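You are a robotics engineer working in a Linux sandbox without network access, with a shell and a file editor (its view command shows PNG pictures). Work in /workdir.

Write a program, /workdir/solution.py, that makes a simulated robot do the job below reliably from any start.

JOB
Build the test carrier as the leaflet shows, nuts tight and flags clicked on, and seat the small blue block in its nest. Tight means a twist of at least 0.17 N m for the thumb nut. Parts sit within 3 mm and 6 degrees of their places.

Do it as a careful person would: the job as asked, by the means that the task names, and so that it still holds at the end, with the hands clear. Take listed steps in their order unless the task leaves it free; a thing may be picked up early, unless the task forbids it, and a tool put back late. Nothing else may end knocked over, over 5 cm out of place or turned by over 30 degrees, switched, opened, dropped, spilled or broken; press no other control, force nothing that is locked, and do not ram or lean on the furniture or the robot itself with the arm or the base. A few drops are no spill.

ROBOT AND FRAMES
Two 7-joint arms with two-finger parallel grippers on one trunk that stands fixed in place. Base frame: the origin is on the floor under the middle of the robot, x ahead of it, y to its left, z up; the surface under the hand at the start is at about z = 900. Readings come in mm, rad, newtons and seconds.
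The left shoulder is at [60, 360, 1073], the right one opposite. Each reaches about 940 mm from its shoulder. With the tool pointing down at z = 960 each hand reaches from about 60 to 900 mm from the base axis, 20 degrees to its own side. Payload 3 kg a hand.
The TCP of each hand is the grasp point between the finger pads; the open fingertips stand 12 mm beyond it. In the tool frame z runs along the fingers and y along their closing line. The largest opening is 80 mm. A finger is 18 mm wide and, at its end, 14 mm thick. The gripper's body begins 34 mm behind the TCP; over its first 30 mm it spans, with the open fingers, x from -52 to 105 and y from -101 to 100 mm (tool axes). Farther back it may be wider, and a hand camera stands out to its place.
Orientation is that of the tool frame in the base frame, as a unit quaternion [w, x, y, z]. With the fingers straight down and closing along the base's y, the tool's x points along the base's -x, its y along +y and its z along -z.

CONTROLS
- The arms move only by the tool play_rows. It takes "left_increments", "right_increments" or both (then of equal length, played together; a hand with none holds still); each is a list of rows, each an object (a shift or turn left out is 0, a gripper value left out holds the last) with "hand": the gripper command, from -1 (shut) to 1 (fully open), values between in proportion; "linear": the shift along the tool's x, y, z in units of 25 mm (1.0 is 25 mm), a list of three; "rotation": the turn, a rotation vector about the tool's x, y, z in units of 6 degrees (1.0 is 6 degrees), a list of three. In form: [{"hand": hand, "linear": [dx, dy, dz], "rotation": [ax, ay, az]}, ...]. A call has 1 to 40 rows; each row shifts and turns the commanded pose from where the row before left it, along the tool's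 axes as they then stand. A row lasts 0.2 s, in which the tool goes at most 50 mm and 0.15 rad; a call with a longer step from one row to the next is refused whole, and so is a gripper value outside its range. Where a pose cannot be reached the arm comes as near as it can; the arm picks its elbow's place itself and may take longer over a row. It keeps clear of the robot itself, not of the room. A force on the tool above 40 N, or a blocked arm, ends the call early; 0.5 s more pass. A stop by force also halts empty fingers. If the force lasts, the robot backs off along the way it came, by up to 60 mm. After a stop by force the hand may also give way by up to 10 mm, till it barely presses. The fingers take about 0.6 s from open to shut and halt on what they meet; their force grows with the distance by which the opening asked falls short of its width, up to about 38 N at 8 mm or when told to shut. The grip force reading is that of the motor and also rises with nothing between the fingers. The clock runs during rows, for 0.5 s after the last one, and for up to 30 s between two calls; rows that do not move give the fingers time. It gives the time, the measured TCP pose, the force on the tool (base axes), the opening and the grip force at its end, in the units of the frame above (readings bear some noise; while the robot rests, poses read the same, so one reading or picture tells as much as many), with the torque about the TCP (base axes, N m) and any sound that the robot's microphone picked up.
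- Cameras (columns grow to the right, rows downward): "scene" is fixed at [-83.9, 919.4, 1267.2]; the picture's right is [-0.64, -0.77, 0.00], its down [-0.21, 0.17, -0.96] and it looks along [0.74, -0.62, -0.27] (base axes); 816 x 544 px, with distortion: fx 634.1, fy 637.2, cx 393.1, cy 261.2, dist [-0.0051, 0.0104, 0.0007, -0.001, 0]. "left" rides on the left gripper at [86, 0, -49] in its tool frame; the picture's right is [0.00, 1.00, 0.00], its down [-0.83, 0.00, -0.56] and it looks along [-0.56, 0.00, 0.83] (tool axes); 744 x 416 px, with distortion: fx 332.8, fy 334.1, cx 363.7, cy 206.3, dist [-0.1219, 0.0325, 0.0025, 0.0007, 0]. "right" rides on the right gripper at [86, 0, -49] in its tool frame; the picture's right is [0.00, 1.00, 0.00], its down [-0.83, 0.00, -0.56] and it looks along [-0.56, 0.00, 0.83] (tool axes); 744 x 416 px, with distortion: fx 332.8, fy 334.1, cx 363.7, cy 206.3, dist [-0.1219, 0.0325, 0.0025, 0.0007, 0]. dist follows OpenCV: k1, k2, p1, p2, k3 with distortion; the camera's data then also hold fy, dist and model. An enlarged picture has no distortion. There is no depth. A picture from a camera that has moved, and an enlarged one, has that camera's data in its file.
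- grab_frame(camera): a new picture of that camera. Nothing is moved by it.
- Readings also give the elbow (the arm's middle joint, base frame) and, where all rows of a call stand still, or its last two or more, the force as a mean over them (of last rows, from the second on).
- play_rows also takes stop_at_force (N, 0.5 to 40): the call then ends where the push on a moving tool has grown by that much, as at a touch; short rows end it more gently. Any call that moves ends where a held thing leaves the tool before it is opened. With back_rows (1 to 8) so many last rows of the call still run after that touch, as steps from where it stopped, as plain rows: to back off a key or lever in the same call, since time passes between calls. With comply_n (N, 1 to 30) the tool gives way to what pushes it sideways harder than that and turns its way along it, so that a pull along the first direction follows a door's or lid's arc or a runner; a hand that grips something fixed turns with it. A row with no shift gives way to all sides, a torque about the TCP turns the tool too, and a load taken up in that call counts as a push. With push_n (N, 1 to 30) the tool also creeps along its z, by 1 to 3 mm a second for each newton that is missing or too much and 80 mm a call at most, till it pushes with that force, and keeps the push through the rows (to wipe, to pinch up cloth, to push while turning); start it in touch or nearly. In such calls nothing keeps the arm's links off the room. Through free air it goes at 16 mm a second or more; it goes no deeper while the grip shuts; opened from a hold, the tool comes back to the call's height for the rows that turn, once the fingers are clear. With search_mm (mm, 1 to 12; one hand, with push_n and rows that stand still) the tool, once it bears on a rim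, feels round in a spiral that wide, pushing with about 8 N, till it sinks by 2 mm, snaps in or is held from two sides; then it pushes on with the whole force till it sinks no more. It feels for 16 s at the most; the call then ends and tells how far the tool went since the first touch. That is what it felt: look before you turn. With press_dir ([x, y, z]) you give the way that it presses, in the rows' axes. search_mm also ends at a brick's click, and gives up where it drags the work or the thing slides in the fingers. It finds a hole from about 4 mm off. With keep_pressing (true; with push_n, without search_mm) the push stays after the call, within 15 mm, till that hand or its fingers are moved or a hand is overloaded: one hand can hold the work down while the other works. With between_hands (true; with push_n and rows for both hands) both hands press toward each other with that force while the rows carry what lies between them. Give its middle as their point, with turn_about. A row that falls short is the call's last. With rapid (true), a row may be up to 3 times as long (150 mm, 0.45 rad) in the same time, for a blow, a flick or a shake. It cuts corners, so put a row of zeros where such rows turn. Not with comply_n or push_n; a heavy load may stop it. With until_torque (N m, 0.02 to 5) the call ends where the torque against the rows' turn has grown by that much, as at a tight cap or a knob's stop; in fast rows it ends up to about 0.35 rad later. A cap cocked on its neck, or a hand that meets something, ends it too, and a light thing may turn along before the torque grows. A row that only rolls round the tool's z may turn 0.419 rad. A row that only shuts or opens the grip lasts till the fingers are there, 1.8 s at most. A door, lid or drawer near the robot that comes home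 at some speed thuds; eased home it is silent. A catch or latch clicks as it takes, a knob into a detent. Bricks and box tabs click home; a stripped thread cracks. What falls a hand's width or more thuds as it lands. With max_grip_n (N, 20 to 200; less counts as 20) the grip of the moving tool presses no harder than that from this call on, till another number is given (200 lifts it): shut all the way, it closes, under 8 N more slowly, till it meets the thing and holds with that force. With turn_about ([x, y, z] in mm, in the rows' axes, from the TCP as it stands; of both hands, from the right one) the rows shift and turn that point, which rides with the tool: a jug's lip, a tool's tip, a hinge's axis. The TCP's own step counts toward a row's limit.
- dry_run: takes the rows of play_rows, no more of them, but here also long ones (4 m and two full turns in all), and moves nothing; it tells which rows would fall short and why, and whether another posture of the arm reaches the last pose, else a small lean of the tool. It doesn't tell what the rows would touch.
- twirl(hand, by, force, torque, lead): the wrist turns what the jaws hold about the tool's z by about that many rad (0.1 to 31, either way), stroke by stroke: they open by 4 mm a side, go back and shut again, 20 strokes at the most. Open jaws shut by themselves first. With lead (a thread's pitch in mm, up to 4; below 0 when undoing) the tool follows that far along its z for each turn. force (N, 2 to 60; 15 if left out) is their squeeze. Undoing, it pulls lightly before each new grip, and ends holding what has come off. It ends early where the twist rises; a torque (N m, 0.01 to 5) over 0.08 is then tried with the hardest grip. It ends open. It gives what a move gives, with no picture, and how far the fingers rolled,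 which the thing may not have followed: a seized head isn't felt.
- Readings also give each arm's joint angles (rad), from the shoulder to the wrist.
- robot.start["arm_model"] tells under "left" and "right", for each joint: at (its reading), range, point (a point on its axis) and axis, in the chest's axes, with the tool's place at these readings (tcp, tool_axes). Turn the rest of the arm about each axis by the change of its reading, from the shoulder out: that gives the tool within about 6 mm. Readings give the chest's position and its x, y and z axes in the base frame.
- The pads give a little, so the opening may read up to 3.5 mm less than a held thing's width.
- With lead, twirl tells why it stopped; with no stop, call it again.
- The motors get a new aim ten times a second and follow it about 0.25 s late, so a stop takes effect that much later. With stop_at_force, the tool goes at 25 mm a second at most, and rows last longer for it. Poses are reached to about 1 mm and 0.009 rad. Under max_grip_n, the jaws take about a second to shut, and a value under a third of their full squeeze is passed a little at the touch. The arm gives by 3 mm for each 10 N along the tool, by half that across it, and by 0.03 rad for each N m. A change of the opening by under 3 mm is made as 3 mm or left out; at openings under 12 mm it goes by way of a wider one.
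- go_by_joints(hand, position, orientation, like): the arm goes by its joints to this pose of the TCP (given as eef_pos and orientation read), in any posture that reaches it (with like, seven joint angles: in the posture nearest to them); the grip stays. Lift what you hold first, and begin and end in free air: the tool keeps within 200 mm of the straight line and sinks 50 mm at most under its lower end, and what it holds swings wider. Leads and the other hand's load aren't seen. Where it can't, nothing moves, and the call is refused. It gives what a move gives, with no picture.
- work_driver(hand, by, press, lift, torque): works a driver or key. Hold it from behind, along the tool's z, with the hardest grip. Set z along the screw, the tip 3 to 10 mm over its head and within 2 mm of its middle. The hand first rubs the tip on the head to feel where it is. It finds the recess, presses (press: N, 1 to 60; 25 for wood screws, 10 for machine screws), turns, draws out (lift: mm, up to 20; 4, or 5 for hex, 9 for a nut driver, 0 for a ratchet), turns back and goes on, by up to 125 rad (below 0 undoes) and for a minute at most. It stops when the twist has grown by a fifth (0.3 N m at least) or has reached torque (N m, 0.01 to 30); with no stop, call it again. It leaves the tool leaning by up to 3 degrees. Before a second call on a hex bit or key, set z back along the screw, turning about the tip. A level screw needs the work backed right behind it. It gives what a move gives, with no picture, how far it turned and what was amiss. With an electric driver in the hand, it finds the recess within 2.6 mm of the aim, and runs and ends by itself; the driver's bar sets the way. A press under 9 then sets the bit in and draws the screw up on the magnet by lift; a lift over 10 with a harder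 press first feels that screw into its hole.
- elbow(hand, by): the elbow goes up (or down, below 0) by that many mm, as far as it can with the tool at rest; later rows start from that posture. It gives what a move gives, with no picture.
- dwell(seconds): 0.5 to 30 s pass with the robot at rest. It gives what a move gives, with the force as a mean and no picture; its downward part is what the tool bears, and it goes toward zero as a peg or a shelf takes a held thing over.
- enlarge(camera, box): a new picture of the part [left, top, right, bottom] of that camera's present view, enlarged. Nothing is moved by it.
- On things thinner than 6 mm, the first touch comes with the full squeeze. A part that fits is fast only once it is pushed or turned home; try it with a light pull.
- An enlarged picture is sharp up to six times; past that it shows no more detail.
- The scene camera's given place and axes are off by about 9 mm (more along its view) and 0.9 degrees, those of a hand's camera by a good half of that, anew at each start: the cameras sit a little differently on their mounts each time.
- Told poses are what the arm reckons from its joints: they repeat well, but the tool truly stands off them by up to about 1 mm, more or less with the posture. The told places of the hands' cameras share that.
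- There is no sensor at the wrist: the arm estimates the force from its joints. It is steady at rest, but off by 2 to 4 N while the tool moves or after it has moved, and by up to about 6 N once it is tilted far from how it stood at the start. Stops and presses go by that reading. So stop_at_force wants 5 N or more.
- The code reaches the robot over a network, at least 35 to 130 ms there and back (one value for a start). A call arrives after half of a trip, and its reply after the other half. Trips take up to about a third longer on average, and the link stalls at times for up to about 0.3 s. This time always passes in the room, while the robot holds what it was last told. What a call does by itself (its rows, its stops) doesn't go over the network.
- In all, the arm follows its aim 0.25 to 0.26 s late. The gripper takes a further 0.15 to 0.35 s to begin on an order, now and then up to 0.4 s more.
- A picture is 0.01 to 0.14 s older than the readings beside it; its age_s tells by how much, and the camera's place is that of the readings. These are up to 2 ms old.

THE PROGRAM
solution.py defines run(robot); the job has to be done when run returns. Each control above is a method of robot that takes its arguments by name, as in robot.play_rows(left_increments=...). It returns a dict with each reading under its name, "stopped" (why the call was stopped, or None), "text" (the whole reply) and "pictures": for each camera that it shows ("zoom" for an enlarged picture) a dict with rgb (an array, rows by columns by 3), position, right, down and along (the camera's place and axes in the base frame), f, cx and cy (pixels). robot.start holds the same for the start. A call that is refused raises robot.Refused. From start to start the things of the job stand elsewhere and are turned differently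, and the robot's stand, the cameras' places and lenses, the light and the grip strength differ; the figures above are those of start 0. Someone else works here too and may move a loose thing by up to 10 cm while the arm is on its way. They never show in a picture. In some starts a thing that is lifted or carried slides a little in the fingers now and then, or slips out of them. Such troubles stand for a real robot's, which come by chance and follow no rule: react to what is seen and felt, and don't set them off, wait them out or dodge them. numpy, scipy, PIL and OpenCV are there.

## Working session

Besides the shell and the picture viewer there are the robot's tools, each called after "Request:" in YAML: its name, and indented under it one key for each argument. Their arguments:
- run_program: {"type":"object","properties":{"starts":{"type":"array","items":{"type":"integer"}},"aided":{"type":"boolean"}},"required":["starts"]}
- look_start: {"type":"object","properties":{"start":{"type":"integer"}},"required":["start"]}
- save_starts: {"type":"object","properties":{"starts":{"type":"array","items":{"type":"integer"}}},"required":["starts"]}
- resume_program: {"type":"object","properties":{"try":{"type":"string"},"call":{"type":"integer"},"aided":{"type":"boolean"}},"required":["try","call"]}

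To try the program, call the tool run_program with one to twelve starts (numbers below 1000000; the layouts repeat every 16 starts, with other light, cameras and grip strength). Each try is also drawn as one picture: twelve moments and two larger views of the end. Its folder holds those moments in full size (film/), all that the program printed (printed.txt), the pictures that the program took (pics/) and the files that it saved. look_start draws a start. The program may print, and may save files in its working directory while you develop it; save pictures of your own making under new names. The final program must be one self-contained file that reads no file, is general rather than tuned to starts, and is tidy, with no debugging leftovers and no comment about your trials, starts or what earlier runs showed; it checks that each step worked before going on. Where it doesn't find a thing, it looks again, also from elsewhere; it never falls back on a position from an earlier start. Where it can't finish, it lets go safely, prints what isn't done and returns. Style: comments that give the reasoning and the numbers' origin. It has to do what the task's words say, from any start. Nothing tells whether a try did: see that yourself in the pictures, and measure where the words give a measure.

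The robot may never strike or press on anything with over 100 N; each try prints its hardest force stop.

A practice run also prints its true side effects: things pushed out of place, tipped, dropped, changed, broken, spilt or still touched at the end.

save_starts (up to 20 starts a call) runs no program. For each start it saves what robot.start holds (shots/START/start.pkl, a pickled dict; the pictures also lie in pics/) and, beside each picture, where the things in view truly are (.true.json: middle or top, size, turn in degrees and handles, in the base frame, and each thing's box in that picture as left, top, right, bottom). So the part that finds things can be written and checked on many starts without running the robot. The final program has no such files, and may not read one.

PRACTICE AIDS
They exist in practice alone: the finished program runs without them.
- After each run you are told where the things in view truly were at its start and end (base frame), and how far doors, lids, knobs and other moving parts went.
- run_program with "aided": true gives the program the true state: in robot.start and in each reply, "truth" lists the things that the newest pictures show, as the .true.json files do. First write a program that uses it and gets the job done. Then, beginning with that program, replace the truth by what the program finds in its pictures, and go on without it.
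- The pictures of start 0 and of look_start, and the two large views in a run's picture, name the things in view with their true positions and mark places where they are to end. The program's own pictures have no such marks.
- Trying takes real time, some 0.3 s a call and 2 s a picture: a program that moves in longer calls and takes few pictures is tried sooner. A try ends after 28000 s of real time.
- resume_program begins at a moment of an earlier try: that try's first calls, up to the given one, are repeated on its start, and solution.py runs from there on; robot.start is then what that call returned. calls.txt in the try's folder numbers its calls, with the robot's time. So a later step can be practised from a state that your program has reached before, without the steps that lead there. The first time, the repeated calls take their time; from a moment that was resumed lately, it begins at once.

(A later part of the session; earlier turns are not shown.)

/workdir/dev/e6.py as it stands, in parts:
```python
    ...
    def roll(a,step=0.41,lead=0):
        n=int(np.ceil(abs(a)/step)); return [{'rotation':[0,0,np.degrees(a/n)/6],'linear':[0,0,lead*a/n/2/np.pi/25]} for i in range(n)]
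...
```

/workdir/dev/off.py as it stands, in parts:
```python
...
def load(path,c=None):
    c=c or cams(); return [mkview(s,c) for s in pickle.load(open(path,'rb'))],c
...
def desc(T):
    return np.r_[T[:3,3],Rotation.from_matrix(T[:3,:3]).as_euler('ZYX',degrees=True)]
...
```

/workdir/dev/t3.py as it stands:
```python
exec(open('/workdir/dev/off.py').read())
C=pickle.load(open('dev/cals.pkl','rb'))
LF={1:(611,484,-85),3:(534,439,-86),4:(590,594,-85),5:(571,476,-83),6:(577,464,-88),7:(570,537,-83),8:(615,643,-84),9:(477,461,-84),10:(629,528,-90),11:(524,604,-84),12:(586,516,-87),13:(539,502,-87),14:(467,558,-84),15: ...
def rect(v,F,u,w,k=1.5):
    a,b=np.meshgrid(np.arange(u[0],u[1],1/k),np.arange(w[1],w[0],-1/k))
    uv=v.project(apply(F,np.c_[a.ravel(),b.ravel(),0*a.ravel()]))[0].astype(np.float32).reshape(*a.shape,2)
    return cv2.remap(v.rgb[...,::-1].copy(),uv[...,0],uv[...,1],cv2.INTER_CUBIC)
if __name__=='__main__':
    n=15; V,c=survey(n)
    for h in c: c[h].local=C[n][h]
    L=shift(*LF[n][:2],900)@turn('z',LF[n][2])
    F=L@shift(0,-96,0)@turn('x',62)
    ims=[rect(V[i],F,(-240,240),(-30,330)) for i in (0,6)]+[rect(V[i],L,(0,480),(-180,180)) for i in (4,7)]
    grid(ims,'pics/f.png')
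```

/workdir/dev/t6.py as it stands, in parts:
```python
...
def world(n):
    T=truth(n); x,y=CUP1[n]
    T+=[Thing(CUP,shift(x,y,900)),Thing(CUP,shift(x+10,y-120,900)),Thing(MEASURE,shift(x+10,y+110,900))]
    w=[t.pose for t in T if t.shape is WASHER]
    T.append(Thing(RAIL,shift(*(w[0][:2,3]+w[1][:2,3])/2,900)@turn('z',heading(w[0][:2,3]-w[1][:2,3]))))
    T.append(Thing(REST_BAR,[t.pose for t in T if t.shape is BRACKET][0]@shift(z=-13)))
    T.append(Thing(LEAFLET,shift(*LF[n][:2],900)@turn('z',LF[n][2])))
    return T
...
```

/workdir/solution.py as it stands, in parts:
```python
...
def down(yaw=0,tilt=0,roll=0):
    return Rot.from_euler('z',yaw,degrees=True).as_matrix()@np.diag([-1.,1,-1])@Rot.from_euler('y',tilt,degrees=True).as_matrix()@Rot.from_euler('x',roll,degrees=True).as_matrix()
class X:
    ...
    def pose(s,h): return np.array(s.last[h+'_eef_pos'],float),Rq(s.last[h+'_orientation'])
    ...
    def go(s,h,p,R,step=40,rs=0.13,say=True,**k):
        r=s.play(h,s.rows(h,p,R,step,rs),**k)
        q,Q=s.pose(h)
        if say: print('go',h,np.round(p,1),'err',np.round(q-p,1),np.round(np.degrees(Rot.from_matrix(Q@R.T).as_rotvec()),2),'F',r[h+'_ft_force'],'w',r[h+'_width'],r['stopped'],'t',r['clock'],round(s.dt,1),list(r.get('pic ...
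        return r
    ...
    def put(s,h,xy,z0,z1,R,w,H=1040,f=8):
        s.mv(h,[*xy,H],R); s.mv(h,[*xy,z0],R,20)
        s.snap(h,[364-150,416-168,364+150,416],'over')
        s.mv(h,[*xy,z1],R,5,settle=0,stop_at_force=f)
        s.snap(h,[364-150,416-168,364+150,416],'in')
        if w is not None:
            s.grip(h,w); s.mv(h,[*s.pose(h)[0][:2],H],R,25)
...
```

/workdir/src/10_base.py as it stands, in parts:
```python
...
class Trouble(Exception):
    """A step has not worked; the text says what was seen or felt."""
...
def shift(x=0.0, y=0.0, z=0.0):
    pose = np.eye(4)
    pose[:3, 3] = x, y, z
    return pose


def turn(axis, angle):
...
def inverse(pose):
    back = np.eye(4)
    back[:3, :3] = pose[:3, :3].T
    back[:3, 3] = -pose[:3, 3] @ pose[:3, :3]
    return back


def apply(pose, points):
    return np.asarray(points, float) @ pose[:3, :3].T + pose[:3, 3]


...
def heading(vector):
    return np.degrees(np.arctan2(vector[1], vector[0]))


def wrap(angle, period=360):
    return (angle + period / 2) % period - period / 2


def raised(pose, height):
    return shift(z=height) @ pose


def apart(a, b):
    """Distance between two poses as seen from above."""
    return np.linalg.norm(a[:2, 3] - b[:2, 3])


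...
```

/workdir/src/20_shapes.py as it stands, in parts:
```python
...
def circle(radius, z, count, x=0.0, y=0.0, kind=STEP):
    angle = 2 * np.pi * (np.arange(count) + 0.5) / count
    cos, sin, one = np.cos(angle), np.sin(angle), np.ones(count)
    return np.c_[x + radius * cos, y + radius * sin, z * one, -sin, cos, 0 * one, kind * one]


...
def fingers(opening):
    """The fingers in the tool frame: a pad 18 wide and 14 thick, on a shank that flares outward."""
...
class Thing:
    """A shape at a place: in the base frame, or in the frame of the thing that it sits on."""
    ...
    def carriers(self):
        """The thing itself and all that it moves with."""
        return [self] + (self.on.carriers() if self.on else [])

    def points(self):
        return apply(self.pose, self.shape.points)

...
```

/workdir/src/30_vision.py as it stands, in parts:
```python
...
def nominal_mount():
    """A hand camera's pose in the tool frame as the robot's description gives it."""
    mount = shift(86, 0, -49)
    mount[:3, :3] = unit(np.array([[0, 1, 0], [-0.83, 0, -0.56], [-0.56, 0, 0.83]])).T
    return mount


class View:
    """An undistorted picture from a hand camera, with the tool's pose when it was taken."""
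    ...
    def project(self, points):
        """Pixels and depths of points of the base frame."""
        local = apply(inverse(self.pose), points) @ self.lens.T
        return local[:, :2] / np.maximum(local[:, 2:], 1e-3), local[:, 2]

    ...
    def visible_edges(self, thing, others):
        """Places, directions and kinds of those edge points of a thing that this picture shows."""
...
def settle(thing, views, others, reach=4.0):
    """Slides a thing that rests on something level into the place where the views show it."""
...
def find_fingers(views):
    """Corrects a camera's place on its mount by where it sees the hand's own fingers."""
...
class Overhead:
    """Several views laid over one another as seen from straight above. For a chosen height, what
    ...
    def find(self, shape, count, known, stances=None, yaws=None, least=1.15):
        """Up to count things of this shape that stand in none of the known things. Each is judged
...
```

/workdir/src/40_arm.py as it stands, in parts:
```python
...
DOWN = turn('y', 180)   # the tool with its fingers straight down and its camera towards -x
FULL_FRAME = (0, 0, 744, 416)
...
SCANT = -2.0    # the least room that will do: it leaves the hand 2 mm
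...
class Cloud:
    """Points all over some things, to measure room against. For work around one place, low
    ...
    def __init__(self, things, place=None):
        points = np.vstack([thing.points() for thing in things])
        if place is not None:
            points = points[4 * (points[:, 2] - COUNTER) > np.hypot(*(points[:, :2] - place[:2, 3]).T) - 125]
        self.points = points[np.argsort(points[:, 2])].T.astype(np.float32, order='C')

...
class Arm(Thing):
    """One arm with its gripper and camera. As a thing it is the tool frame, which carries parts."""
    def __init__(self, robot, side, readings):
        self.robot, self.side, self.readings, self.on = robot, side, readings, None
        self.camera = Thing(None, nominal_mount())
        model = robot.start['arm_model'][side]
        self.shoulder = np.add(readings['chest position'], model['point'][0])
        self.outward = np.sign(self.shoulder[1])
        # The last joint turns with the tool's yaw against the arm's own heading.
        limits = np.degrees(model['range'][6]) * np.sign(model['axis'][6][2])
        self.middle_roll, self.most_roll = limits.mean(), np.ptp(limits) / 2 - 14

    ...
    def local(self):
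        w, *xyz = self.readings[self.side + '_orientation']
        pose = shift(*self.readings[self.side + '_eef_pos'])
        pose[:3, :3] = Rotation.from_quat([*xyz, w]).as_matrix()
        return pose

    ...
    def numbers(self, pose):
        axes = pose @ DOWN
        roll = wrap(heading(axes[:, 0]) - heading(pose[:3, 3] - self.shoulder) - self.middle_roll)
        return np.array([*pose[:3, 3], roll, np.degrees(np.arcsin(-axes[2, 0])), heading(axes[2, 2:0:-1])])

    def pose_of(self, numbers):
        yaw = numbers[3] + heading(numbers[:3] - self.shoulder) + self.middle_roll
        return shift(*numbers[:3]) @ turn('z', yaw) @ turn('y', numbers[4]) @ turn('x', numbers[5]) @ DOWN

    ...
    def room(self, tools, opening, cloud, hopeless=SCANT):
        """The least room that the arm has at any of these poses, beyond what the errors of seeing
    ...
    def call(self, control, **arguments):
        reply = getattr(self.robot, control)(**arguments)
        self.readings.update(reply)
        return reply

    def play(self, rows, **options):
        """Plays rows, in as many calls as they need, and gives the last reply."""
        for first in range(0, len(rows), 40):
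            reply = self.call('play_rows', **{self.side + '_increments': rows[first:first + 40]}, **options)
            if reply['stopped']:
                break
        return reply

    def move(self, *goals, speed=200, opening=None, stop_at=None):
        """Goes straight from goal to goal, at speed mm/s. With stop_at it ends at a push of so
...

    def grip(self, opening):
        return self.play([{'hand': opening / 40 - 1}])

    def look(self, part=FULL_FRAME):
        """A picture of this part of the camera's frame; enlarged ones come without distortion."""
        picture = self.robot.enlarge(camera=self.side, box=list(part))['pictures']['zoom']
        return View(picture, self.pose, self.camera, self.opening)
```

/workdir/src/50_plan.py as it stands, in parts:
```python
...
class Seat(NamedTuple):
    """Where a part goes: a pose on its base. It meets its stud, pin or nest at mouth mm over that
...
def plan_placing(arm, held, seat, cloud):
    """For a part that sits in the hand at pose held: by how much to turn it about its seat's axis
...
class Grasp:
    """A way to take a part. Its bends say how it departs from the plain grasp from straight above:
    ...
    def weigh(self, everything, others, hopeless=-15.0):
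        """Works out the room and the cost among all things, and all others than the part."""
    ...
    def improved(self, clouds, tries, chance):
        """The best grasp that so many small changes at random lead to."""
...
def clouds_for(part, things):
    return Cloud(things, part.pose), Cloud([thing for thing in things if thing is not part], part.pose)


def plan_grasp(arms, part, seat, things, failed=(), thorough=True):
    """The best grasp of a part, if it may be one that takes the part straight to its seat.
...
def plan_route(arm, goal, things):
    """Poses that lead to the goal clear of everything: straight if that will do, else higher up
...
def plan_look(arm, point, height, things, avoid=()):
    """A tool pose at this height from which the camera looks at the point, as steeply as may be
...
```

```bash
cd /workdir; python - <<'E'
s=open('src/40_arm.py').read()
s=s.replace("points = np.vstack([thing.points() for thing in things])","points = np.vstack([np.zeros((0, 3))] + [thing.points() for thing in things])")
s=s.replace("""        self.outward = np.sign(self.shoulder[1])
""","""        self.outward = np.sign(self.shoulder[1])
        self.waiting = shift(340, 520 * self.outward, 1250) @ DOWN   # out of the other arm's way
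""")
s=s.replace("""    def look(self, part=FULL_FRAME):
        \"\"\"A picture of this part of the camera's frame; enlarged ones come without distortion.\"\"\"
        picture = self.robot.enlarge(camera=self.side, box=list(part))['pictures']['zoom']
""","""    def look(self, section=FULL_FRAME):
        \"\"\"A picture of this section of the camera's frame; enlarged ones come without distortion.\"\"\"
        picture = self.robot.enlarge(camera=self.side, box=list(section))['pictures']['zoom']
""")
open('src/40_arm.py','w').write(s)
E
cat > src/60_bench.py <<'E'
# ----------------------------------------------------------------------- keeping track of things

# What is looked for after the jig and the leaflet: shape, how many, and on what height it stands.
# Large things come first, so that their details are not taken for small parts.
OBSTACLES = ((CUP, 3, 0), (MEASURE, 1, 0))
PARTS = ((BRACKET, 1, REST), (PUCK, 1, 0), (BLOCK, 1, 0), (NUT, 2, 0), (FLAG, 2, 0), (RAIL, 1, 0),
         (SPACER, 2, 0), (WASHER, 2, REST))
WORK_AREA = (300, 1050), (-450, 550)
LOOKOUTS = ((450, 260, OVER_ALL, 12), (450, 100, OVER_ALL, 12), (620, 100, OVER_ALL - 20, 6),
            (620, 260, OVER_ALL - 20, 6))   # x, y to the arm's own side, z and tilt
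GOOD_MATCH = 0.55   # a thing in its place matches with 0.7 to 1, a wrong place with up to 0.4


def around(pose, reach):
    return [(middle - reach, middle + reach) for middle in pose[:2, 3]]


class Bench:
    """What is known of the things on the counter, and the looking that keeps it up to date."""

    def __init__(self, robot):
        readings = dict(robot.start)
        self.arms = [Arm(robot, side, readings) for side in ('left', 'right')]   # the one at work first
        self.things, self.jig, self.hull = [], None, None

    def all(self, shape):
        return [thing for thing in self.things if thing.shape is shape]

    def park(self, arm):
        arm.move(*plan_route(arm, arm.waiting, self.things), opening=80)

    def travel(self, arm, goal, opening=None):
        """Takes a hand to the goal by a clear way, after the other one has made room."""
        if arm is not self.arms[0]:
            self.park(self.arms[0])
            self.arms.reverse()
        arm.move(*plan_route(arm, goal, self.things), opening=opening)

    def look_at(self, place, heights, arms, earlier=()):
        """A view of a place from another side than the earlier views, or None if none can be had."""
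        for height, arm in itertools.product(heights, arms):
            tool = plan_look(arm, place[:3, 3], height, self.things, [view.tool for view in earlier])
            if tool is not None:
                self.travel(arm, tool, opening=80)
                return arm.look()
        return None

    def overview(self, arm):
        views = []
        for x, y, z, tilt in LOOKOUTS:
            self.travel(arm, shift(x, 10 + y * arm.outward, z) @ turn('y', tilt) @ DOWN, opening=80)
            views.append(arm.look())
        find_fingers(views)
        return views

    def calibrate(self, views):
        """Fits the cameras' mounts so that all these views agree on the jig and on the fingers."""
        freedom = {view.camera: (3, 3, 3, 0.6, 0.6, 0.6) for view in views}
        freedom[self.jig] = (5, 5, 0.5, 0, 0, 3)
        return fit([(view, thing) for view in views for thing in (self.jig, view.fingers)], freedom, (4, 2.5, 1.5, 1))

    def search(self, shape, near, **how):
        """Looks for one more thing of this shape from several sides, first near a place and then
        all over the counter, and adds it to the known ones."""
        grid = [shift(x, y, COUNTER) for x in (520, 760) for y in (-250, 0, 250, 480)]
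        heights = (CARRY + 130, OVER_ALL) if self.all(LEAFLET) else (OVER_ALL,)
        for place in [near] + sorted(grid, key=lambda place: apart(place, near)):
            views = []
            while len(views) < 3 and (view := self.look_at(place, heights, list(self.arms), views)):
                views.append(view)
                overhead = Overhead(views, *around(place, 150 + shape.radius), self.all(LEAFLET))
                for thing in overhead.find(shape, 1, self.things, **how):
                    self.things.append(thing)
                    return thing
        raise Trouble(f'the {shape.name} is nowhere to be seen')

    def gather(self, overhead, shape, count, **how):
        """Finds so many things of a shape: in the overhead picture, or else by looking again."""
        self.things += overhead.find(shape, count, self.things, **how)
        while len(self.all(shape)) < count:
            self.search(shape, shift(600, 100, COUNTER), **how)
        return self.all(shape)

    def survey(self):
        """Finds all things, and with the jig's pattern the true places of the hands' cameras."""
        left, right = self.arms
        for arm in self.arms:
            arm.move(raised(arm.pose, max(0.0, OVER_ALL - arm.pose[2, 3])))
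        self.park(right)
        views = self.overview(left)
        self.jig, = self.gather(Overhead(views, *WORK_AREA, []), JIG, 1, least=0.9)
        self.calibrate(views)
        views += self.overview(right)
        self.calibrate(views)
        self.gather(Overhead(views, (300, 1000), (-100, 900), []), LEAFLET, 1, yaws=np.arange(-110, -69, 1.5), least=0.9)
        for arm in right, left:
            view = self.look_at(raised(self.jig.pose, DECK), (CARRY + 20, CARRY + 70), [arm])
            if view:
                self.calibrate([view] + [other for other in views if other.camera is view.camera][:0] or [view])
        overhead = Overhead(views, *WORK_AREA, self.all(LEAFLET))
        for shape, count, height in OBSTACLES:
            self.things += overhead.find(shape, count, self.things)
        for shape, count, height in PARTS:
            self.gather(overhead, shape, count, stances=[shift(z=COUNTER + height)])
            if shape is BRACKET:
                self.things.append(Thing(REST_BAR, raised(self.all(BRACKET)[0].pose, -REST)))

    def refresh(self, view, part):
        """Brings the places of a part and its neighbours up to date; says whether it is still there."""
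        for thing in self.things:
            near = apart(thing.pose, part.pose) < 130 + thing.shape.radius
            if near and thing is not part and thing.on is None and thing.shape not in (REST_BAR, RAIL):
                before = thing.pose
                if settle(thing, [view], self.things, 3.0) < GOOD_MATCH:
                    thing.put(before)
        before = part.pose
        if settle(part, [view], self.things) >= GOOD_MATCH:
            return True
        part.put(before)
        return False

    def relocate(self, thing, view=None):
        """Finds a thing that is not where it was: in the view at hand, or else by looking again."""
        stances = [shift(z=COUNTER)] + [shift(z=COUNTER + REST)] * (thing.shape in (BRACKET, WASHER))
        known = [other for other in self.things if thing not in other.carriers()]
        found = view and Overhead([view], *around(thing.pose, 150 + thing.shape.radius),
                                  self.all(LEAFLET)).find(thing.shape, 1, known, stances)
        if not found:
            everything, self.things = self.things, known
            try:
                found = [self.search(thing.shape, shift(*thing.pose[:2, 3], COUNTER), stances=stances)]
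            finally:
                self.things = everything
        thing.put(found[0].pose)

    def find_jig(self, view):
        """Measures where the jig stands, by its belt and by the large parts on it."""
        self.jig.put(raised(self.jig.pose, COUNTER - self.jig.pose[2, 3]))
        loads = [thing for thing in self.things if thing.on is self.jig and thing.shape in (BRACKET, PUCK)]
        freedom = {self.jig: (3, 3, 0.6, 0, 0, 2)} | {load: (0.3, 0.3, 0.2, 0, 0, 0.4) for load in loads}
        return fit([(view, thing) for thing in [self.jig] + loads], freedom, (3, 2, 1), self.things)

    def find_hold(self, view, part, expected):
        """Measures how a part sits in the fingers, given how it is expected to."""
        arm, line = part.on, shift(z=GRIPS[part.shape].depth)
        slides = [shift(z=z) for z in (0, 4, -4, 8)] + [shift(x) for x in (4, -4)] + [turn('y', a) for a in (10, -10)]
        best, best_match = expected, 0.0
        for slide in slides:
            hold = Thing(None, line @ slide, arm)
            part.local, part.on = inverse(line) @ expected, hold
            match = fit([(view, part)], {hold: (0.8, 0.25, 0.8, 1, 2, 1)}, (2.5, 1.5, 1, 0.6))
            part.put(part.pose, arm)
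            if match > best_match + 0.05:
                best, best_match = part.local, match
            if best_match > 0.8:
                break
        part.local = best
        return best_match


E
cat > src/70_job.py <<'E'
# ------------------------------------------------------------------------------------- the job

TRIES = 6
THREAD_PITCH, THREAD_TURNS = 1.0, 6   # from the start of the thread till the nut is on its washer
TIGHT = 0.25                          # N m: half as much again as asked for
NUDGES = ((0, 0), (0, 0), (1.3, 0), (-1.3, 0), (0, 1.3), (0, -1.3))   # the holes catch from about 1.5 mm off


def seats_on(jig, puck):
    """The leaflet's steps. Each part's height follows from those of the parts under it."""
    def on_studs(shape, xs, z, slides):
        return [Seat(shape, jig, shift(x, 0, z), STUD_TOP - z, slides) for x in xs]

    studs = (STUD, -STUD)
    return (on_studs(BRACKET, [0], DECK, (5, 9, 13, 18, 24))
            + on_studs(SPACER, studs, DECK + 5, (1, 5, 10, 16, 22))
            + on_studs(PUCK, [0], DECK + 21, (0.5, 5, 10))
            + on_studs(WASHER, studs, DECK + 29, (7, 11, 13))
            + on_studs(NUT, studs, DECK + 32 + THREAD_PITCH * THREAD_TURNS, (0,))
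            + [Seat(FLAG, puck, shift(0, y, 8), 12) for y in studs]
            + [Seat(BLOCK, puck, shift(z=8), 16, (0.5, 3))])


class Job(Bench):
    """The handling of the parts."""

    def __init__(self, robot):
        super().__init__(robot)
        self.expected = None   # how the part in the hand should sit there, going by its grasp

    def others(self, part):
        return [thing for thing in self.things if thing is not part]

    def choose_grasp(self, part, seat, failed):
        """Plans a grasp. If another loose part leaves too little room, that one is set aside first."""
        grasp = plan_grasp(self.arms, part, seat, self.things, failed)
        if seat and (not grasp or grasp.room < 0):
            for other in self.others(part):
                if other.shape in GRIPS and other.on is None and apart(other.pose, part.pose) < 130:
                    freed = plan_grasp(self.arms, part, seat, self.others(other), failed)
                    if freed and freed.room > 2:
                        self.pick(other, None, [])
                        self.set_aside(other, part)
                        return self.choose_grasp(part, seat, failed)
        if not grasp:
            raise Trouble(f'there is no room to grasp the {part.shape.name}')
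        return grasp

    def approach(self, part, seat, failed):
        """Brings a hand over the part and gives the grasp for where it is seen from there."""
        for _ in range(TRIES):
            grasp = self.choose_grasp(part, seat, failed)
            self.travel(grasp.arm, grasp.way[-1], opening=grasp.opening)
            view = grasp.arm.look()
            if not self.refresh(view, part):
                self.relocate(part, view)
                continue
            clouds = clouds_for(part, self.things)
            exact = Grasp(grasp.arm, part, grasp.yaw, grasp.bends).weigh(*clouds)
            if exact.room < min(grasp.room, AMPLE) - 2:
                exact = exact.improved(clouds, 150, np.random.default_rng(0))
            if exact.room > SCANT:
                return exact
        raise Trouble(f'the {part.shape.name} does not stay in one place')

    def pick(self, part, seat, failed):
        """Takes a part from the counter, lifts it and measures how it sits in the fingers."""
        grasp = self.approach(part, seat, failed)
        arm, grip = grasp.arm, GRIPS[part.shape]
        failed.append(grasp)
        arm.move(grasp.way[-1], opening=grasp.opening)
        trouble = None
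        if arm.move(*grasp.way[-2::-1], speed=25, stop_at=10)['stopped']:
            trouble = f'the hand met something {arm.pose[2, 3] - grasp.tool[2, 3]:.0f} mm over the {part.shape.name}'
        else:
            arm.move(grasp.tool)
            held = inverse(arm.pose) @ part.pose
            arm.grip(0)
            # The pads give by up to 3.5 mm; a part that has not turned square yet reads wider.
            if not -3.5 < arm.opening - grip.width < 2 + 0.5 * np.abs(grasp.bends[[1, 3]]).sum():
                trouble = f'the fingers closed to {arm.opening:.1f} mm on the {part.shape.name}'
                arm.grip(grasp.opening)
        way_up = [pose for pose in grasp.way[1:] if pose[2, 3] > arm.pose[2, 3]]
        if trouble:
            arm.move(*way_up, speed=60)
            raise Trouble(trouble)
        failed.pop()
        # Closing draws the part's middle plane to the middle between the fingers.
        line = apply(held, (grasp.bends[0] * np.cos(np.radians(grasp.yaw)), 0, grip.height))
        self.expected = part.local = shift(y=-line[1]) @ held
        part.on = arm
        arm.move(*way_up, speed=60)
        self.check_hold(arm.look(), part)

    def check_hold(self, view, part):
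        if self.find_hold(view, part, self.expected) < GOOD_MATCH:
            raise Trouble(f'the {part.shape.name} cannot be made out between the fingers')

    def set_aside(self, part, clear_of=None):
        raise Trouble('no staging yet')

    def place(self, part, seat):
        """Takes the part in the hand to its seat, lowers it by feel and lets go."""
        arm = part.on
        placing, cost = plan_placing(arm, part.local, seat, Cloud(self.others(part), seat.pose))
        if cost > RELAY:
            return self.set_aside(part)
        yaw, slide = placing
        top = CARRY - seat.pose[2, 3]

        def tool(height, nudge=(0, 0)):
            return shift(*nudge, height) @ seat.pose @ turn('z', yaw) @ inverse(part.local)

        self.travel(arm, tool(top))
        for nudge in NUDGES:
            view = arm.look()
            if self.find_jig(view) < GOOD_MATCH:
                raise Trouble('the jig is not where it was')
            self.check_hold(view, part)
            arm.move(tool(seat.mouth + 5, nudge), speed=50)
            arm.move(tool(seat.mouth + 3, nudge))   # takes out what the first move has left
            aim = tool(seat.mouth - 5, nudge)
            arm.move(aim, speed=10, stop_at=7)
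            if arm.pose[2, 3] - aim[2, 3] < 2.5:
                break
            arm.move(raised(arm.pose, top - seat.mouth), speed=60)
        else:
            raise Trouble(f'the {part.shape.name} does not go in')
        if part.shape is FLAG:
            arm.move(tool(-8, nudge), speed=10, stop_at=24)
        else:
            arm.move(tool(slide - (part.shape is NUT), nudge), speed=25, stop_at=10)
        arm.grip(GRIPS[part.shape].width + RELEASE_PLAY)
        part.put(seat.pose @ turn('z', yaw), seat.base)
        arm.move(raised(arm.pose, top - slide), speed=80)

    def inspect(self, part, seat):
        """Checks in a picture that the part has gone all the way down."""
        view = self.arms[0].look()
        self.find_jig(view)
        home = part.local
        match = fit([(view, part)], {part: (0.6, 0.6, 3, 1, 1, 1)}, (3, 2, 1), self.things)
        off, part.local = np.linalg.norm((part.local - home)[:3, 3]), home
        if match < GOOD_MATCH or off > 2:
            print(f'the {part.shape.name} is not seen in its place')

    def tighten(self, nut):
        """Runs a nut down its thread in long light strokes and has the wrist tighten it."""
        cloud, pads = Cloud(self.others(nut), nut.pose), raised(nut.pose, 28)
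        opening = GRIPS[NUT].width + 8
        choices = []
        for arm in self.arms:
            rolls = np.linspace(arm.most_roll - 6, 6 - arm.most_roll, 31)
            free = [arm.room([arm.pose_of(np.r_[pads[:3, 3] - (0, 0, 6), roll, 0, 0])], opening, cloud) > 0 for roll in rolls]
            for is_free, group in itertools.groupby(zip(rolls, free), key=lambda entry: entry[1]):
                span = [roll for roll, _ in group]
                if is_free:
                    choices.append((span[0] - span[-1] + 30 * (arm is self.arms[0]), span[0], span[-1], arm))
        _, first, last, arm = max(choices, key=lambda choice: choice[0])

        def tool(roll, turns):
            return arm.pose_of(np.r_[pads[:3, 3] - (0, 0, turns * THREAD_PITCH), roll, 0, 0])

        self.travel(arm, raised(tool(first, 0), CARRY - nut.pose[2, 3]), opening=opening)
        self.find_jig(arm.look())
        pads = raised(nut.pose, 28)
        if arm.move(tool(first, 0), speed=25, stop_at=10)['stopped']:
            raise Trouble('the fingers do not get round the nut')
        turns = 0.0
        while turns < THREAD_TURNS - 0.4:
            arm.move(tool(first, turns))
            arm.grip(GRIPS[NUT].width - 4.5)
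            stroke = min(first - last, (THREAD_TURNS - 0.25 - turns) * 360)
            arm.roll(stroke, THREAD_PITCH)
            turns += stroke / 360
            arm.grip(opening)
            arm.roll(-stroke)
        arm.move(tool(first, turns))
        arm.roll((first - last) / 2 - 60)
        for _ in range(3):
            reply = arm.call('twirl', hand=arm.side, by=12, force=15, torque=TIGHT, lead=THREAD_PITCH)
            if 'torque' in (reply['stopped'] or ''):
                break
        nut.local = raised(nut.local, -THREAD_PITCH * THREAD_TURNS)
        arm.move(raised(arm.pose, CARRY - nut.pose[2, 3]), speed=80)

    def mount(self, seat):
        """Does one of the leaflet's steps."""
        loose = [part for part in self.all(seat.shape) if part.on is None]
        part, failed = min(loose, key=lambda part: apart(part.pose, seat.pose)), []
        for _ in range(TRIES):
            try:
                if part.on is None:
                    self.pick(part, seat, failed)
                self.place(part, seat)
                if part.on is seat.base:
                    self.inspect(part, seat)
                    if part.shape is NUT:
                        self.tighten(part)
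                        self.inspect(part, seat)
                    return
            except Trouble as trouble:
                print(f'{trouble}: trying again')
                if part.on is not None:
                    raise
        raise Trouble(f'the {part.shape.name} could not be put in its place')


def run(robot):
    job = Job(robot)
    try:
        job.survey()
        for seat in seats_on(job.jig, job.all(PUCK)[0]):
            job.mount(seat)
        job.park(job.arms[0])
    except (Trouble, robot.Refused) as trouble:
        print(f'Not done: {trouble}')
E
python - <<'E'
s=open('/workdir/src/40_arm.py').read()
s=s.replace("""    def grip(self, opening):""","""    def roll(self, angle, lead=0.0):
        \"\"\"Turns the tool about its z, and follows a thread of this pitch.\"\"\"
        count = int(abs(angle) / 23) + 1   # a row may roll by 24 degrees
        row = {'rotation': [0, 0, angle / count / 6], 'linear': [0, 0, lead * angle / 360 / count / 25]}
        reply = self.play([row] * count + [{}])
        if reply['stopped']:
            raise Trouble(f"the {self.side} wrist was stopped ({reply['stopped']})")

    def grip(self, opening):""")
open('/workdir/src/40_arm.py','w').write(s)
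s=open('/workdir/src/60_bench.py').read()
s=s.replace("""        for arm in right, left:
            view = self.look_at(raised(self.jig.pose, DECK), (CARRY + 20, CARRY + 70), [arm])
            if view:
                self.calibrate([view] + [other for other in views if other.camera is view.camera][:0] or [view])
""","""        for arm in right, left:   # only a close view tells a camera's turn from its shift
            view = self.look_at(raised(self.jig.pose, DECK), (CARRY + 20, CARRY + 70), [arm])
            if view:
                self.calibrate([view])
""")
open('/workdir/src/60_bench.py','w').write(s)
E
cat > dev/hook.py <<'E'


# ======================================================================= DEV HOOK (not in the final program)
import time as _time, pickle as _pickle, os as _os, traceback as _tb
np.set_printoptions(precision=2, suppress=True, linewidth=200)
class _D: job=None; n=0; shots=[]; truth=None; calls=0; t0=_time.time(); log=None; fits=[]; robot=None
def _log(*a):
    if _D.log is None: _D.log=open('log.txt','w')
    print(*a,file=_D.log,flush=True)
def _desc(T): return np.r_[T[:3,3],Rotation.from_matrix(T[:3,:3]).as_euler('ZYX',degrees=True)].round(1)
def _delta(T): return np.r_[T[:3,3],np.degrees(Rotation.from_matrix(T[:3,:3]).as_rotvec())].round(2)
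_call0=Arm.call
def _call(self,control,**k):
    t=_time.time(); r=_call0(self,control,**k); _D.calls+=1; h=self.side
    rows=k.get(h+'_increments',[]); hand=[x['hand'] for x in rows if 'hand' in x]
    extra=[l for l in r['text'].split('\n') if not l.startswith(('clock','left_','right_','chest','left joints','right joints','stops so far','truth')) and l.strip()]
    _log('  #%d t%.0f %s %s n%d%s%s'%(_D.calls,r['clock'],h[0],control[:5],len(rows),' hand%.0f'%((hand[0]+1)*40) if hand else '',' stop%g'%k['stop_at_force'] if 'stop_at_force' in k else ''),self.numbers(self.pose).round(1),'F',r[h+'_ft_force'],'w',r[h+'_width'],'(%.0fs)'%(_time.time()-t),' | '.join(extra)[:300])
    return r
Arm.call=_call
_NAMES={'jig':'belt jig','bracket':'belt bracket','puck':'carrier puck','spacer':'spacer','washer':'washer','block':'small block','thumb nut':'thumb nut','flag':'sensor flag'}
def _look(self,section=FULL_FRAME):
    r=self.robot.enlarge(camera=self.side,box=list(section)); _D.calls+=1; p=r['pictures']['zoom']
    v=View(p,self.pose,self.camera,self.opening); v.rgb=p['rgb']; v.n=_D.n; _D.n+=1; v.truth=r.get('truth')
    state=[(t.shape.name,t.pose.copy(),t.on is self) for t in _D.job.things]
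    _pickle.dump(dict(pic={k:p[k] for k in('rgb','f','cx','cy')},tool=self.pose,mount=self.camera.local.copy(),opening=self.opening,side=self.side,truth=v.truth,things=state),open('view%03d.pkl'%v.n,'wb'))
    _log('  #%d look %d'%(_D.calls,v.n),self.side)
    return v
Arm.look=_look
def _err(view,thing):
    c=[t for t in (view.truth or []) if t['name']==_NAMES.get(thing.shape.name)]
    if not c: return ''
    mid=apply(thing.pose,(0,0,thing.shape.height/2)); t=min(c,key=lambda t:np.linalg.norm(t['centre']-mid))
    return 'ERR %s yaw %.1f truetilt %s'%((mid-t['centre']).round(1),wrap(heading(thing.pose[:,0])-t['yaw'],thing.shape.period or 1e-6),t.get('tilt'))
def _draw(view,things,others):
    im=cv2.resize((255*(view.rgb[...,::-1]/255.)**0.7).astype(np.uint8),None,fx=2,fy=2,interpolation=cv2.INTER_CUBIC)
    for t in things:
        P=view.visible_edges(t,others)[0] if t.shape.name!='fingers' else apply(t.pose,t.shape.edges[:,:3])
        if len(P):
            for u in view.project(P)[0]: cv2.circle(im,(int((u[0]+.5)*32-8),int((u[1]+.5)*32-8)),14,(0,255,0),-1,cv2.LINE_AA,4)
    cv2.imwrite('o%03d.jpg'%view.n,im)
_fit0=fit
def fit(sightings,freedom,reaches,others=()):
    m=_fit0(sightings,freedom,reaches,others)
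    if len(sightings)<=3 and hasattr(sightings[0][0],'n'):
        v=sightings[0][0]
        _log('     fit v%d %.2f'%(v.n,m),*['%s %s %s;'%(t.shape.name,_desc(t.pose),_err(v,t)) for _,t in sightings if t.shape.name!='fingers'])
        v.drawn=getattr(v,'drawn',set())|{t for _,t in sightings}; _draw(v,v.drawn,others)
    return m
def _wrap(owner,name,after=None):
    f=getattr(owner,name)
    def g(self,*a,**k):
        _log('>',name,*[x.shape.name for x in a if hasattr(x,'shape') and isinstance(x.shape,Shape)][:1],'[%.0f real, %.0f cpu]'%(_time.time()-_D.t0,_time.process_time()))
        r=f(self,*a,**k)
        if after: after(self,r,*a)
        return r
    setattr(owner,name,g)
def _after_survey(job,r):
    for t in job.things: _log('    thing',t.shape.name,_desc(t.pose)[:4])
def _after_cal(job,r,views): _log('    cal %.2f'%r,_desc(job.jig.pose)[:4],*[(a.side,_delta(inverse(nominal_mount())@a.camera.local)) for a in job.arms])
def _after_grasp(job,g,*a): _log('    grasp',g.arm.side,'yaw',g.yaw,'bends',g.bends.round(1),'room %.1f cost %.1f'%(g.room,g.cost))
def _after_hold(job,m,view,part,exp): _log('    hold %.2f'%m,'moved',_delta(inverse(shift(z=GRIPS[part.shape].depth))@part.local@inverse(exp)@shift(z=GRIPS[part.shape].depth)))
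for _n,_a in dict(survey=_after_survey,calibrate=_after_cal,search=None,relocate=None,choose_grasp=_after_grasp,approach=_after_grasp,pick=None,place=None,set_aside=None,inspect=None,tighten=None,find_hold=_after_hold).items(): _wrap(Job,_n,_a)
_init0=Job.__init__
def _init(self,robot): _init0(self,robot); _D.job=self
Job.__init__=_init
_print0=print
def print(*a,**k):
    _print0(*a,**k)
    if 'file' not in k: _log('!!!',*a)
_run0=run
def run(robot):
    try: _run0(robot)
    except Exception: print(_tb.format_exc())
    _log('END [%.0f real, %.0f cpu]'%(_time.time()-_D.t0,_time.process_time()))
E
cat > build.sh <<'E'
#!/bin/sh
# build.sh [dev]: concatenates src into solution.py
cd /workdir; cat src/*.py > solution.py
[ "$1" = dev ] && cat dev/hook.py >> solution.py
python -m py_compile solution.py && wc -l solution.py
E
chmod +x build.sh; ./build.sh dev
cat > dev/t13.py <<'E'
exec(open('/workdir/dev/t6.py').read().split("if __name__=='__main__':\n  st")[0])
class R:
    def __init__(s,n): s.start=pickle.load(open(f'shots/{n}/start.pkl','rb'))
for n in map(int,sys.argv[1:]):
    b=Bench(R(n)); V,c=load(glob.glob(f'/workdir/runs/01[12]_start{n}/shots.pkl')[0],{a.side:a.camera for a in b.arms}); t0=time.time()
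    def ov(arm):
        vs=[v for v in V[:8] if v.hand==arm.side]; find_fingers(vs); return vs
    b.overview=ov; b.park=lambda a:None; b.look_at=lambda *a:None
    for a in b.arms: a.move=lambda *a,**k:None
    try: b.survey()
    except Trouble as e: print(n,e)
    T=world(n); s=''
    for t in b.things:
        u=min([u for u in T if u.shape is t.shape],key=lambda u:apart(u.pose,t.pose)); d=apart(u.pose,t.pose)
        s+=' %s %.1f'%(t.shape.name.split()[-1][:3],d)+(str(desc(t.pose)[:2].round()) if d>6 else '')
    print(n,'%.0fs'%(time.time()-t0),len(b.things),len(T),s,flush=True)
E
export OMP_NUM_THREADS=1 OPENBLAS_NUM_THREADS=1; (timeout 560 python dev/t13.py 0 1 2 3 4 5 6 7 > /tmp/a.txt 2>&1 &  timeout 560 python dev/t13.py 8 9 10 11 12 13 14 15 > /tmp/b.txt 2>&1; wait); cat /tmp/a.txt /tmp/b.txt
```

```text
1468 solution.py
0 26s 18 18  jig 1.3 lea 0.8 cup 3.5 cup 3.7 mea 1.3 bra 1.8 res 1.8 puc 1.8 blo 3.4 nut 1.8 nut 0.8 fla 1.5 fla 1.5 rai 235.6[735. 265.] spa 1.5 spa 0.9 was 0.7 was 1.3
1 42s 18 18  jig 0.7 lea 0.8 cup 3.2 cup 3.0 mea 1.5 bra 0.8 res 0.8 puc 0.5 blo 0.9 nut 0.5 nut 0.4 fla 1.0 fla 1.2 rai 1.0 spa 0.8 spa 0.8 was 0.6 was 1.1
2 26s 18 18  jig 1.9 lea 0.9 cup 3.3 cup 3.1 mea 2.1 bra 1.8 res 1.8 puc 1.7 blo 1.5 nut 1.7 nut 1.4 fla 1.7 fla 1.9 rai 2.1 spa 2.0 spa 2.0 was 1.5 was 1.8
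3 29s 18 18  jig 2.0 lea 1.3 cup 3.8 cup 3.7 mea 1.9 bra 2.1 res 2.1 puc 2.0 blo 1.6 nut 1.5 nut 1.7 fla 2.5 fla 2.1 rai 1.5 spa 2.5 spa 2.5 was 1.8 was 1.1
4 26s 18 18  jig 2.1 lea 1.8 cup 4.1 cup 3.7 mea 2.4 bra 1.6 res 1.6 puc 2.0 blo 1.8 nut 1.0 nut 1.8 fla 1.8 fla 1.2 rai 1.4 spa 2.0 spa 1.4 was 0.9 was 1.8
5 25s 18 18  jig 1.3 lea 9.0[570. 485.] cup 2.4 cup 2.2 mea 0.9 bra 0.8 res 0.8 puc 1.0 blo 0.2 nut 0.9 nut 1.6 fla 0.8 fla 1.5 rai 0.6 spa 0.9 spa 1.3 was 0.5 was 0.9
6 22s 18 18  jig 1.7 lea 0.9 cup 1.3 cup 1.3 mea 3.5 bra 1.9 res 1.9 puc 1.6 blo 3.1 nut 1.4 nut 1.8 fla 1.5 fla 1.8 rai 12.3[464.  24.] spa 1.6 spa 2.4 was 1.1 was 1.3
7 17s 18 18  jig 0.8 lea 1.7 cup 1.2 cup 0.9 mea 2.0 bra 1.6 res 1.6 puc 0.4 blo 0.3 nut 0.4 nut 0.8 fla 0.9 fla 0.5 rai 9.6[474. 159.] spa 0.6 spa 0.5 was 0.6 was 0.9
8 23s 18 18  jig 0.5 lea 0.5 cup 3.0 cup 3.0 mea 1.0 bra 0.3 res 0.3 puc 0.3 blo 1.0 nut 0.3 nut 0.8 fla 0.0 fla 1.5 rai 0.8 spa 1.0 spa 0.3 was 0.4 was 0.2
9 26s 19 18  jig 1.4 lea 1.0 cup 2.0 cup 2.2 cup 588.3[1040. -399.] mea 1.3 bra 0.5 res 0.5 puc 1.1 blo 1.1 nut 0.9 nut 0.9 fla 1.4 fla 0.9 rai 10.7[372.  88.] spa 0.1 spa 0.8 was 0.7 was 0.7
10 39s 18 18  jig 0.7 lea 0.2 cup 2.1 cup 2.1 mea 0.7 bra 0.3 res 0.3 puc 0.3 blo 1.6 nut 0.5 nut 0.1 fla 0.5 fla 0.3 rai 9.7[560. 131.] spa 0.3 spa 0.2 was 0.7 was 0.6
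11 30s 18 18  jig 0.6 lea 2.4 cup 1.0 cup 0.6 mea 0.9 bra 0.6 res 0.6 puc 0.4 blo 0.6 nut 0.4 nut 0.6 fla 1.1 fla 0.6 rai 11.3[434. 104.] spa 0.3 spa 0.7 was 0.5 was 0.8
12 22s 18 18  jig 1.5 lea 6.9[586. 523.] cup 2.6 cup 2.9 mea 1.5 bra 2.0 res 2.0 puc 2.2 blo 0.2 nut 1.7 nut 1.5 fla 1.1 fla 1.2 rai 12.6[482. 110.] spa 0.4 spa 1.5 was 0.9 was 1.1
13 28s 18 18  jig 0.9 lea 1.0 cup 1.8 cup 1.6 mea 2.2 bra 1.1 res 1.1 puc 0.6 blo 2.8 nut 1.5 nut 0.8 fla 0.8 fla 1.3 rai 10.0[416.  40.] spa 1.6 spa 0.5 was 1.0 was 1.7
14 the leaflet is nowhere to be seen
14 6s 1 18  jig 1.1
15 22s 18 18  jig 1.4 lea 7.6[624. 435.] cup 3.8 cup 4.0 mea 1.7 bra 1.9 res 1.9 puc 1.5 blo 0.2 nut 0.9 nut 1.2 fla 1.2 fla 1.6 rai 1.5 spa 1.1 spa 2.2 was 1.1 was 1.7
```

```bash
cd /workdir; ls; wc -l src/* dev/hook.py; cat build.sh
```

```text
__pycache__
build.sh
dev
lay.py
pics
runs
shots
solution.py
src
start0
  138 src/10_base.py
  182 src/20_shapes.py
  276 src/30_vision.py
  195 src/40_arm.py
  226 src/50_plan.py
  160 src/60_bench.py
  217 src/70_job.py
   74 dev/hook.py
 1468 total
#!/bin/sh
# build.sh [dev]: concatenates src into solution.py
cd /workdir; cat src/*.py > solution.py
[ "$1" = dev ] && cat dev/hook.py >> solution.py
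python -m py_compile solution.py && wc -l solution.py
```

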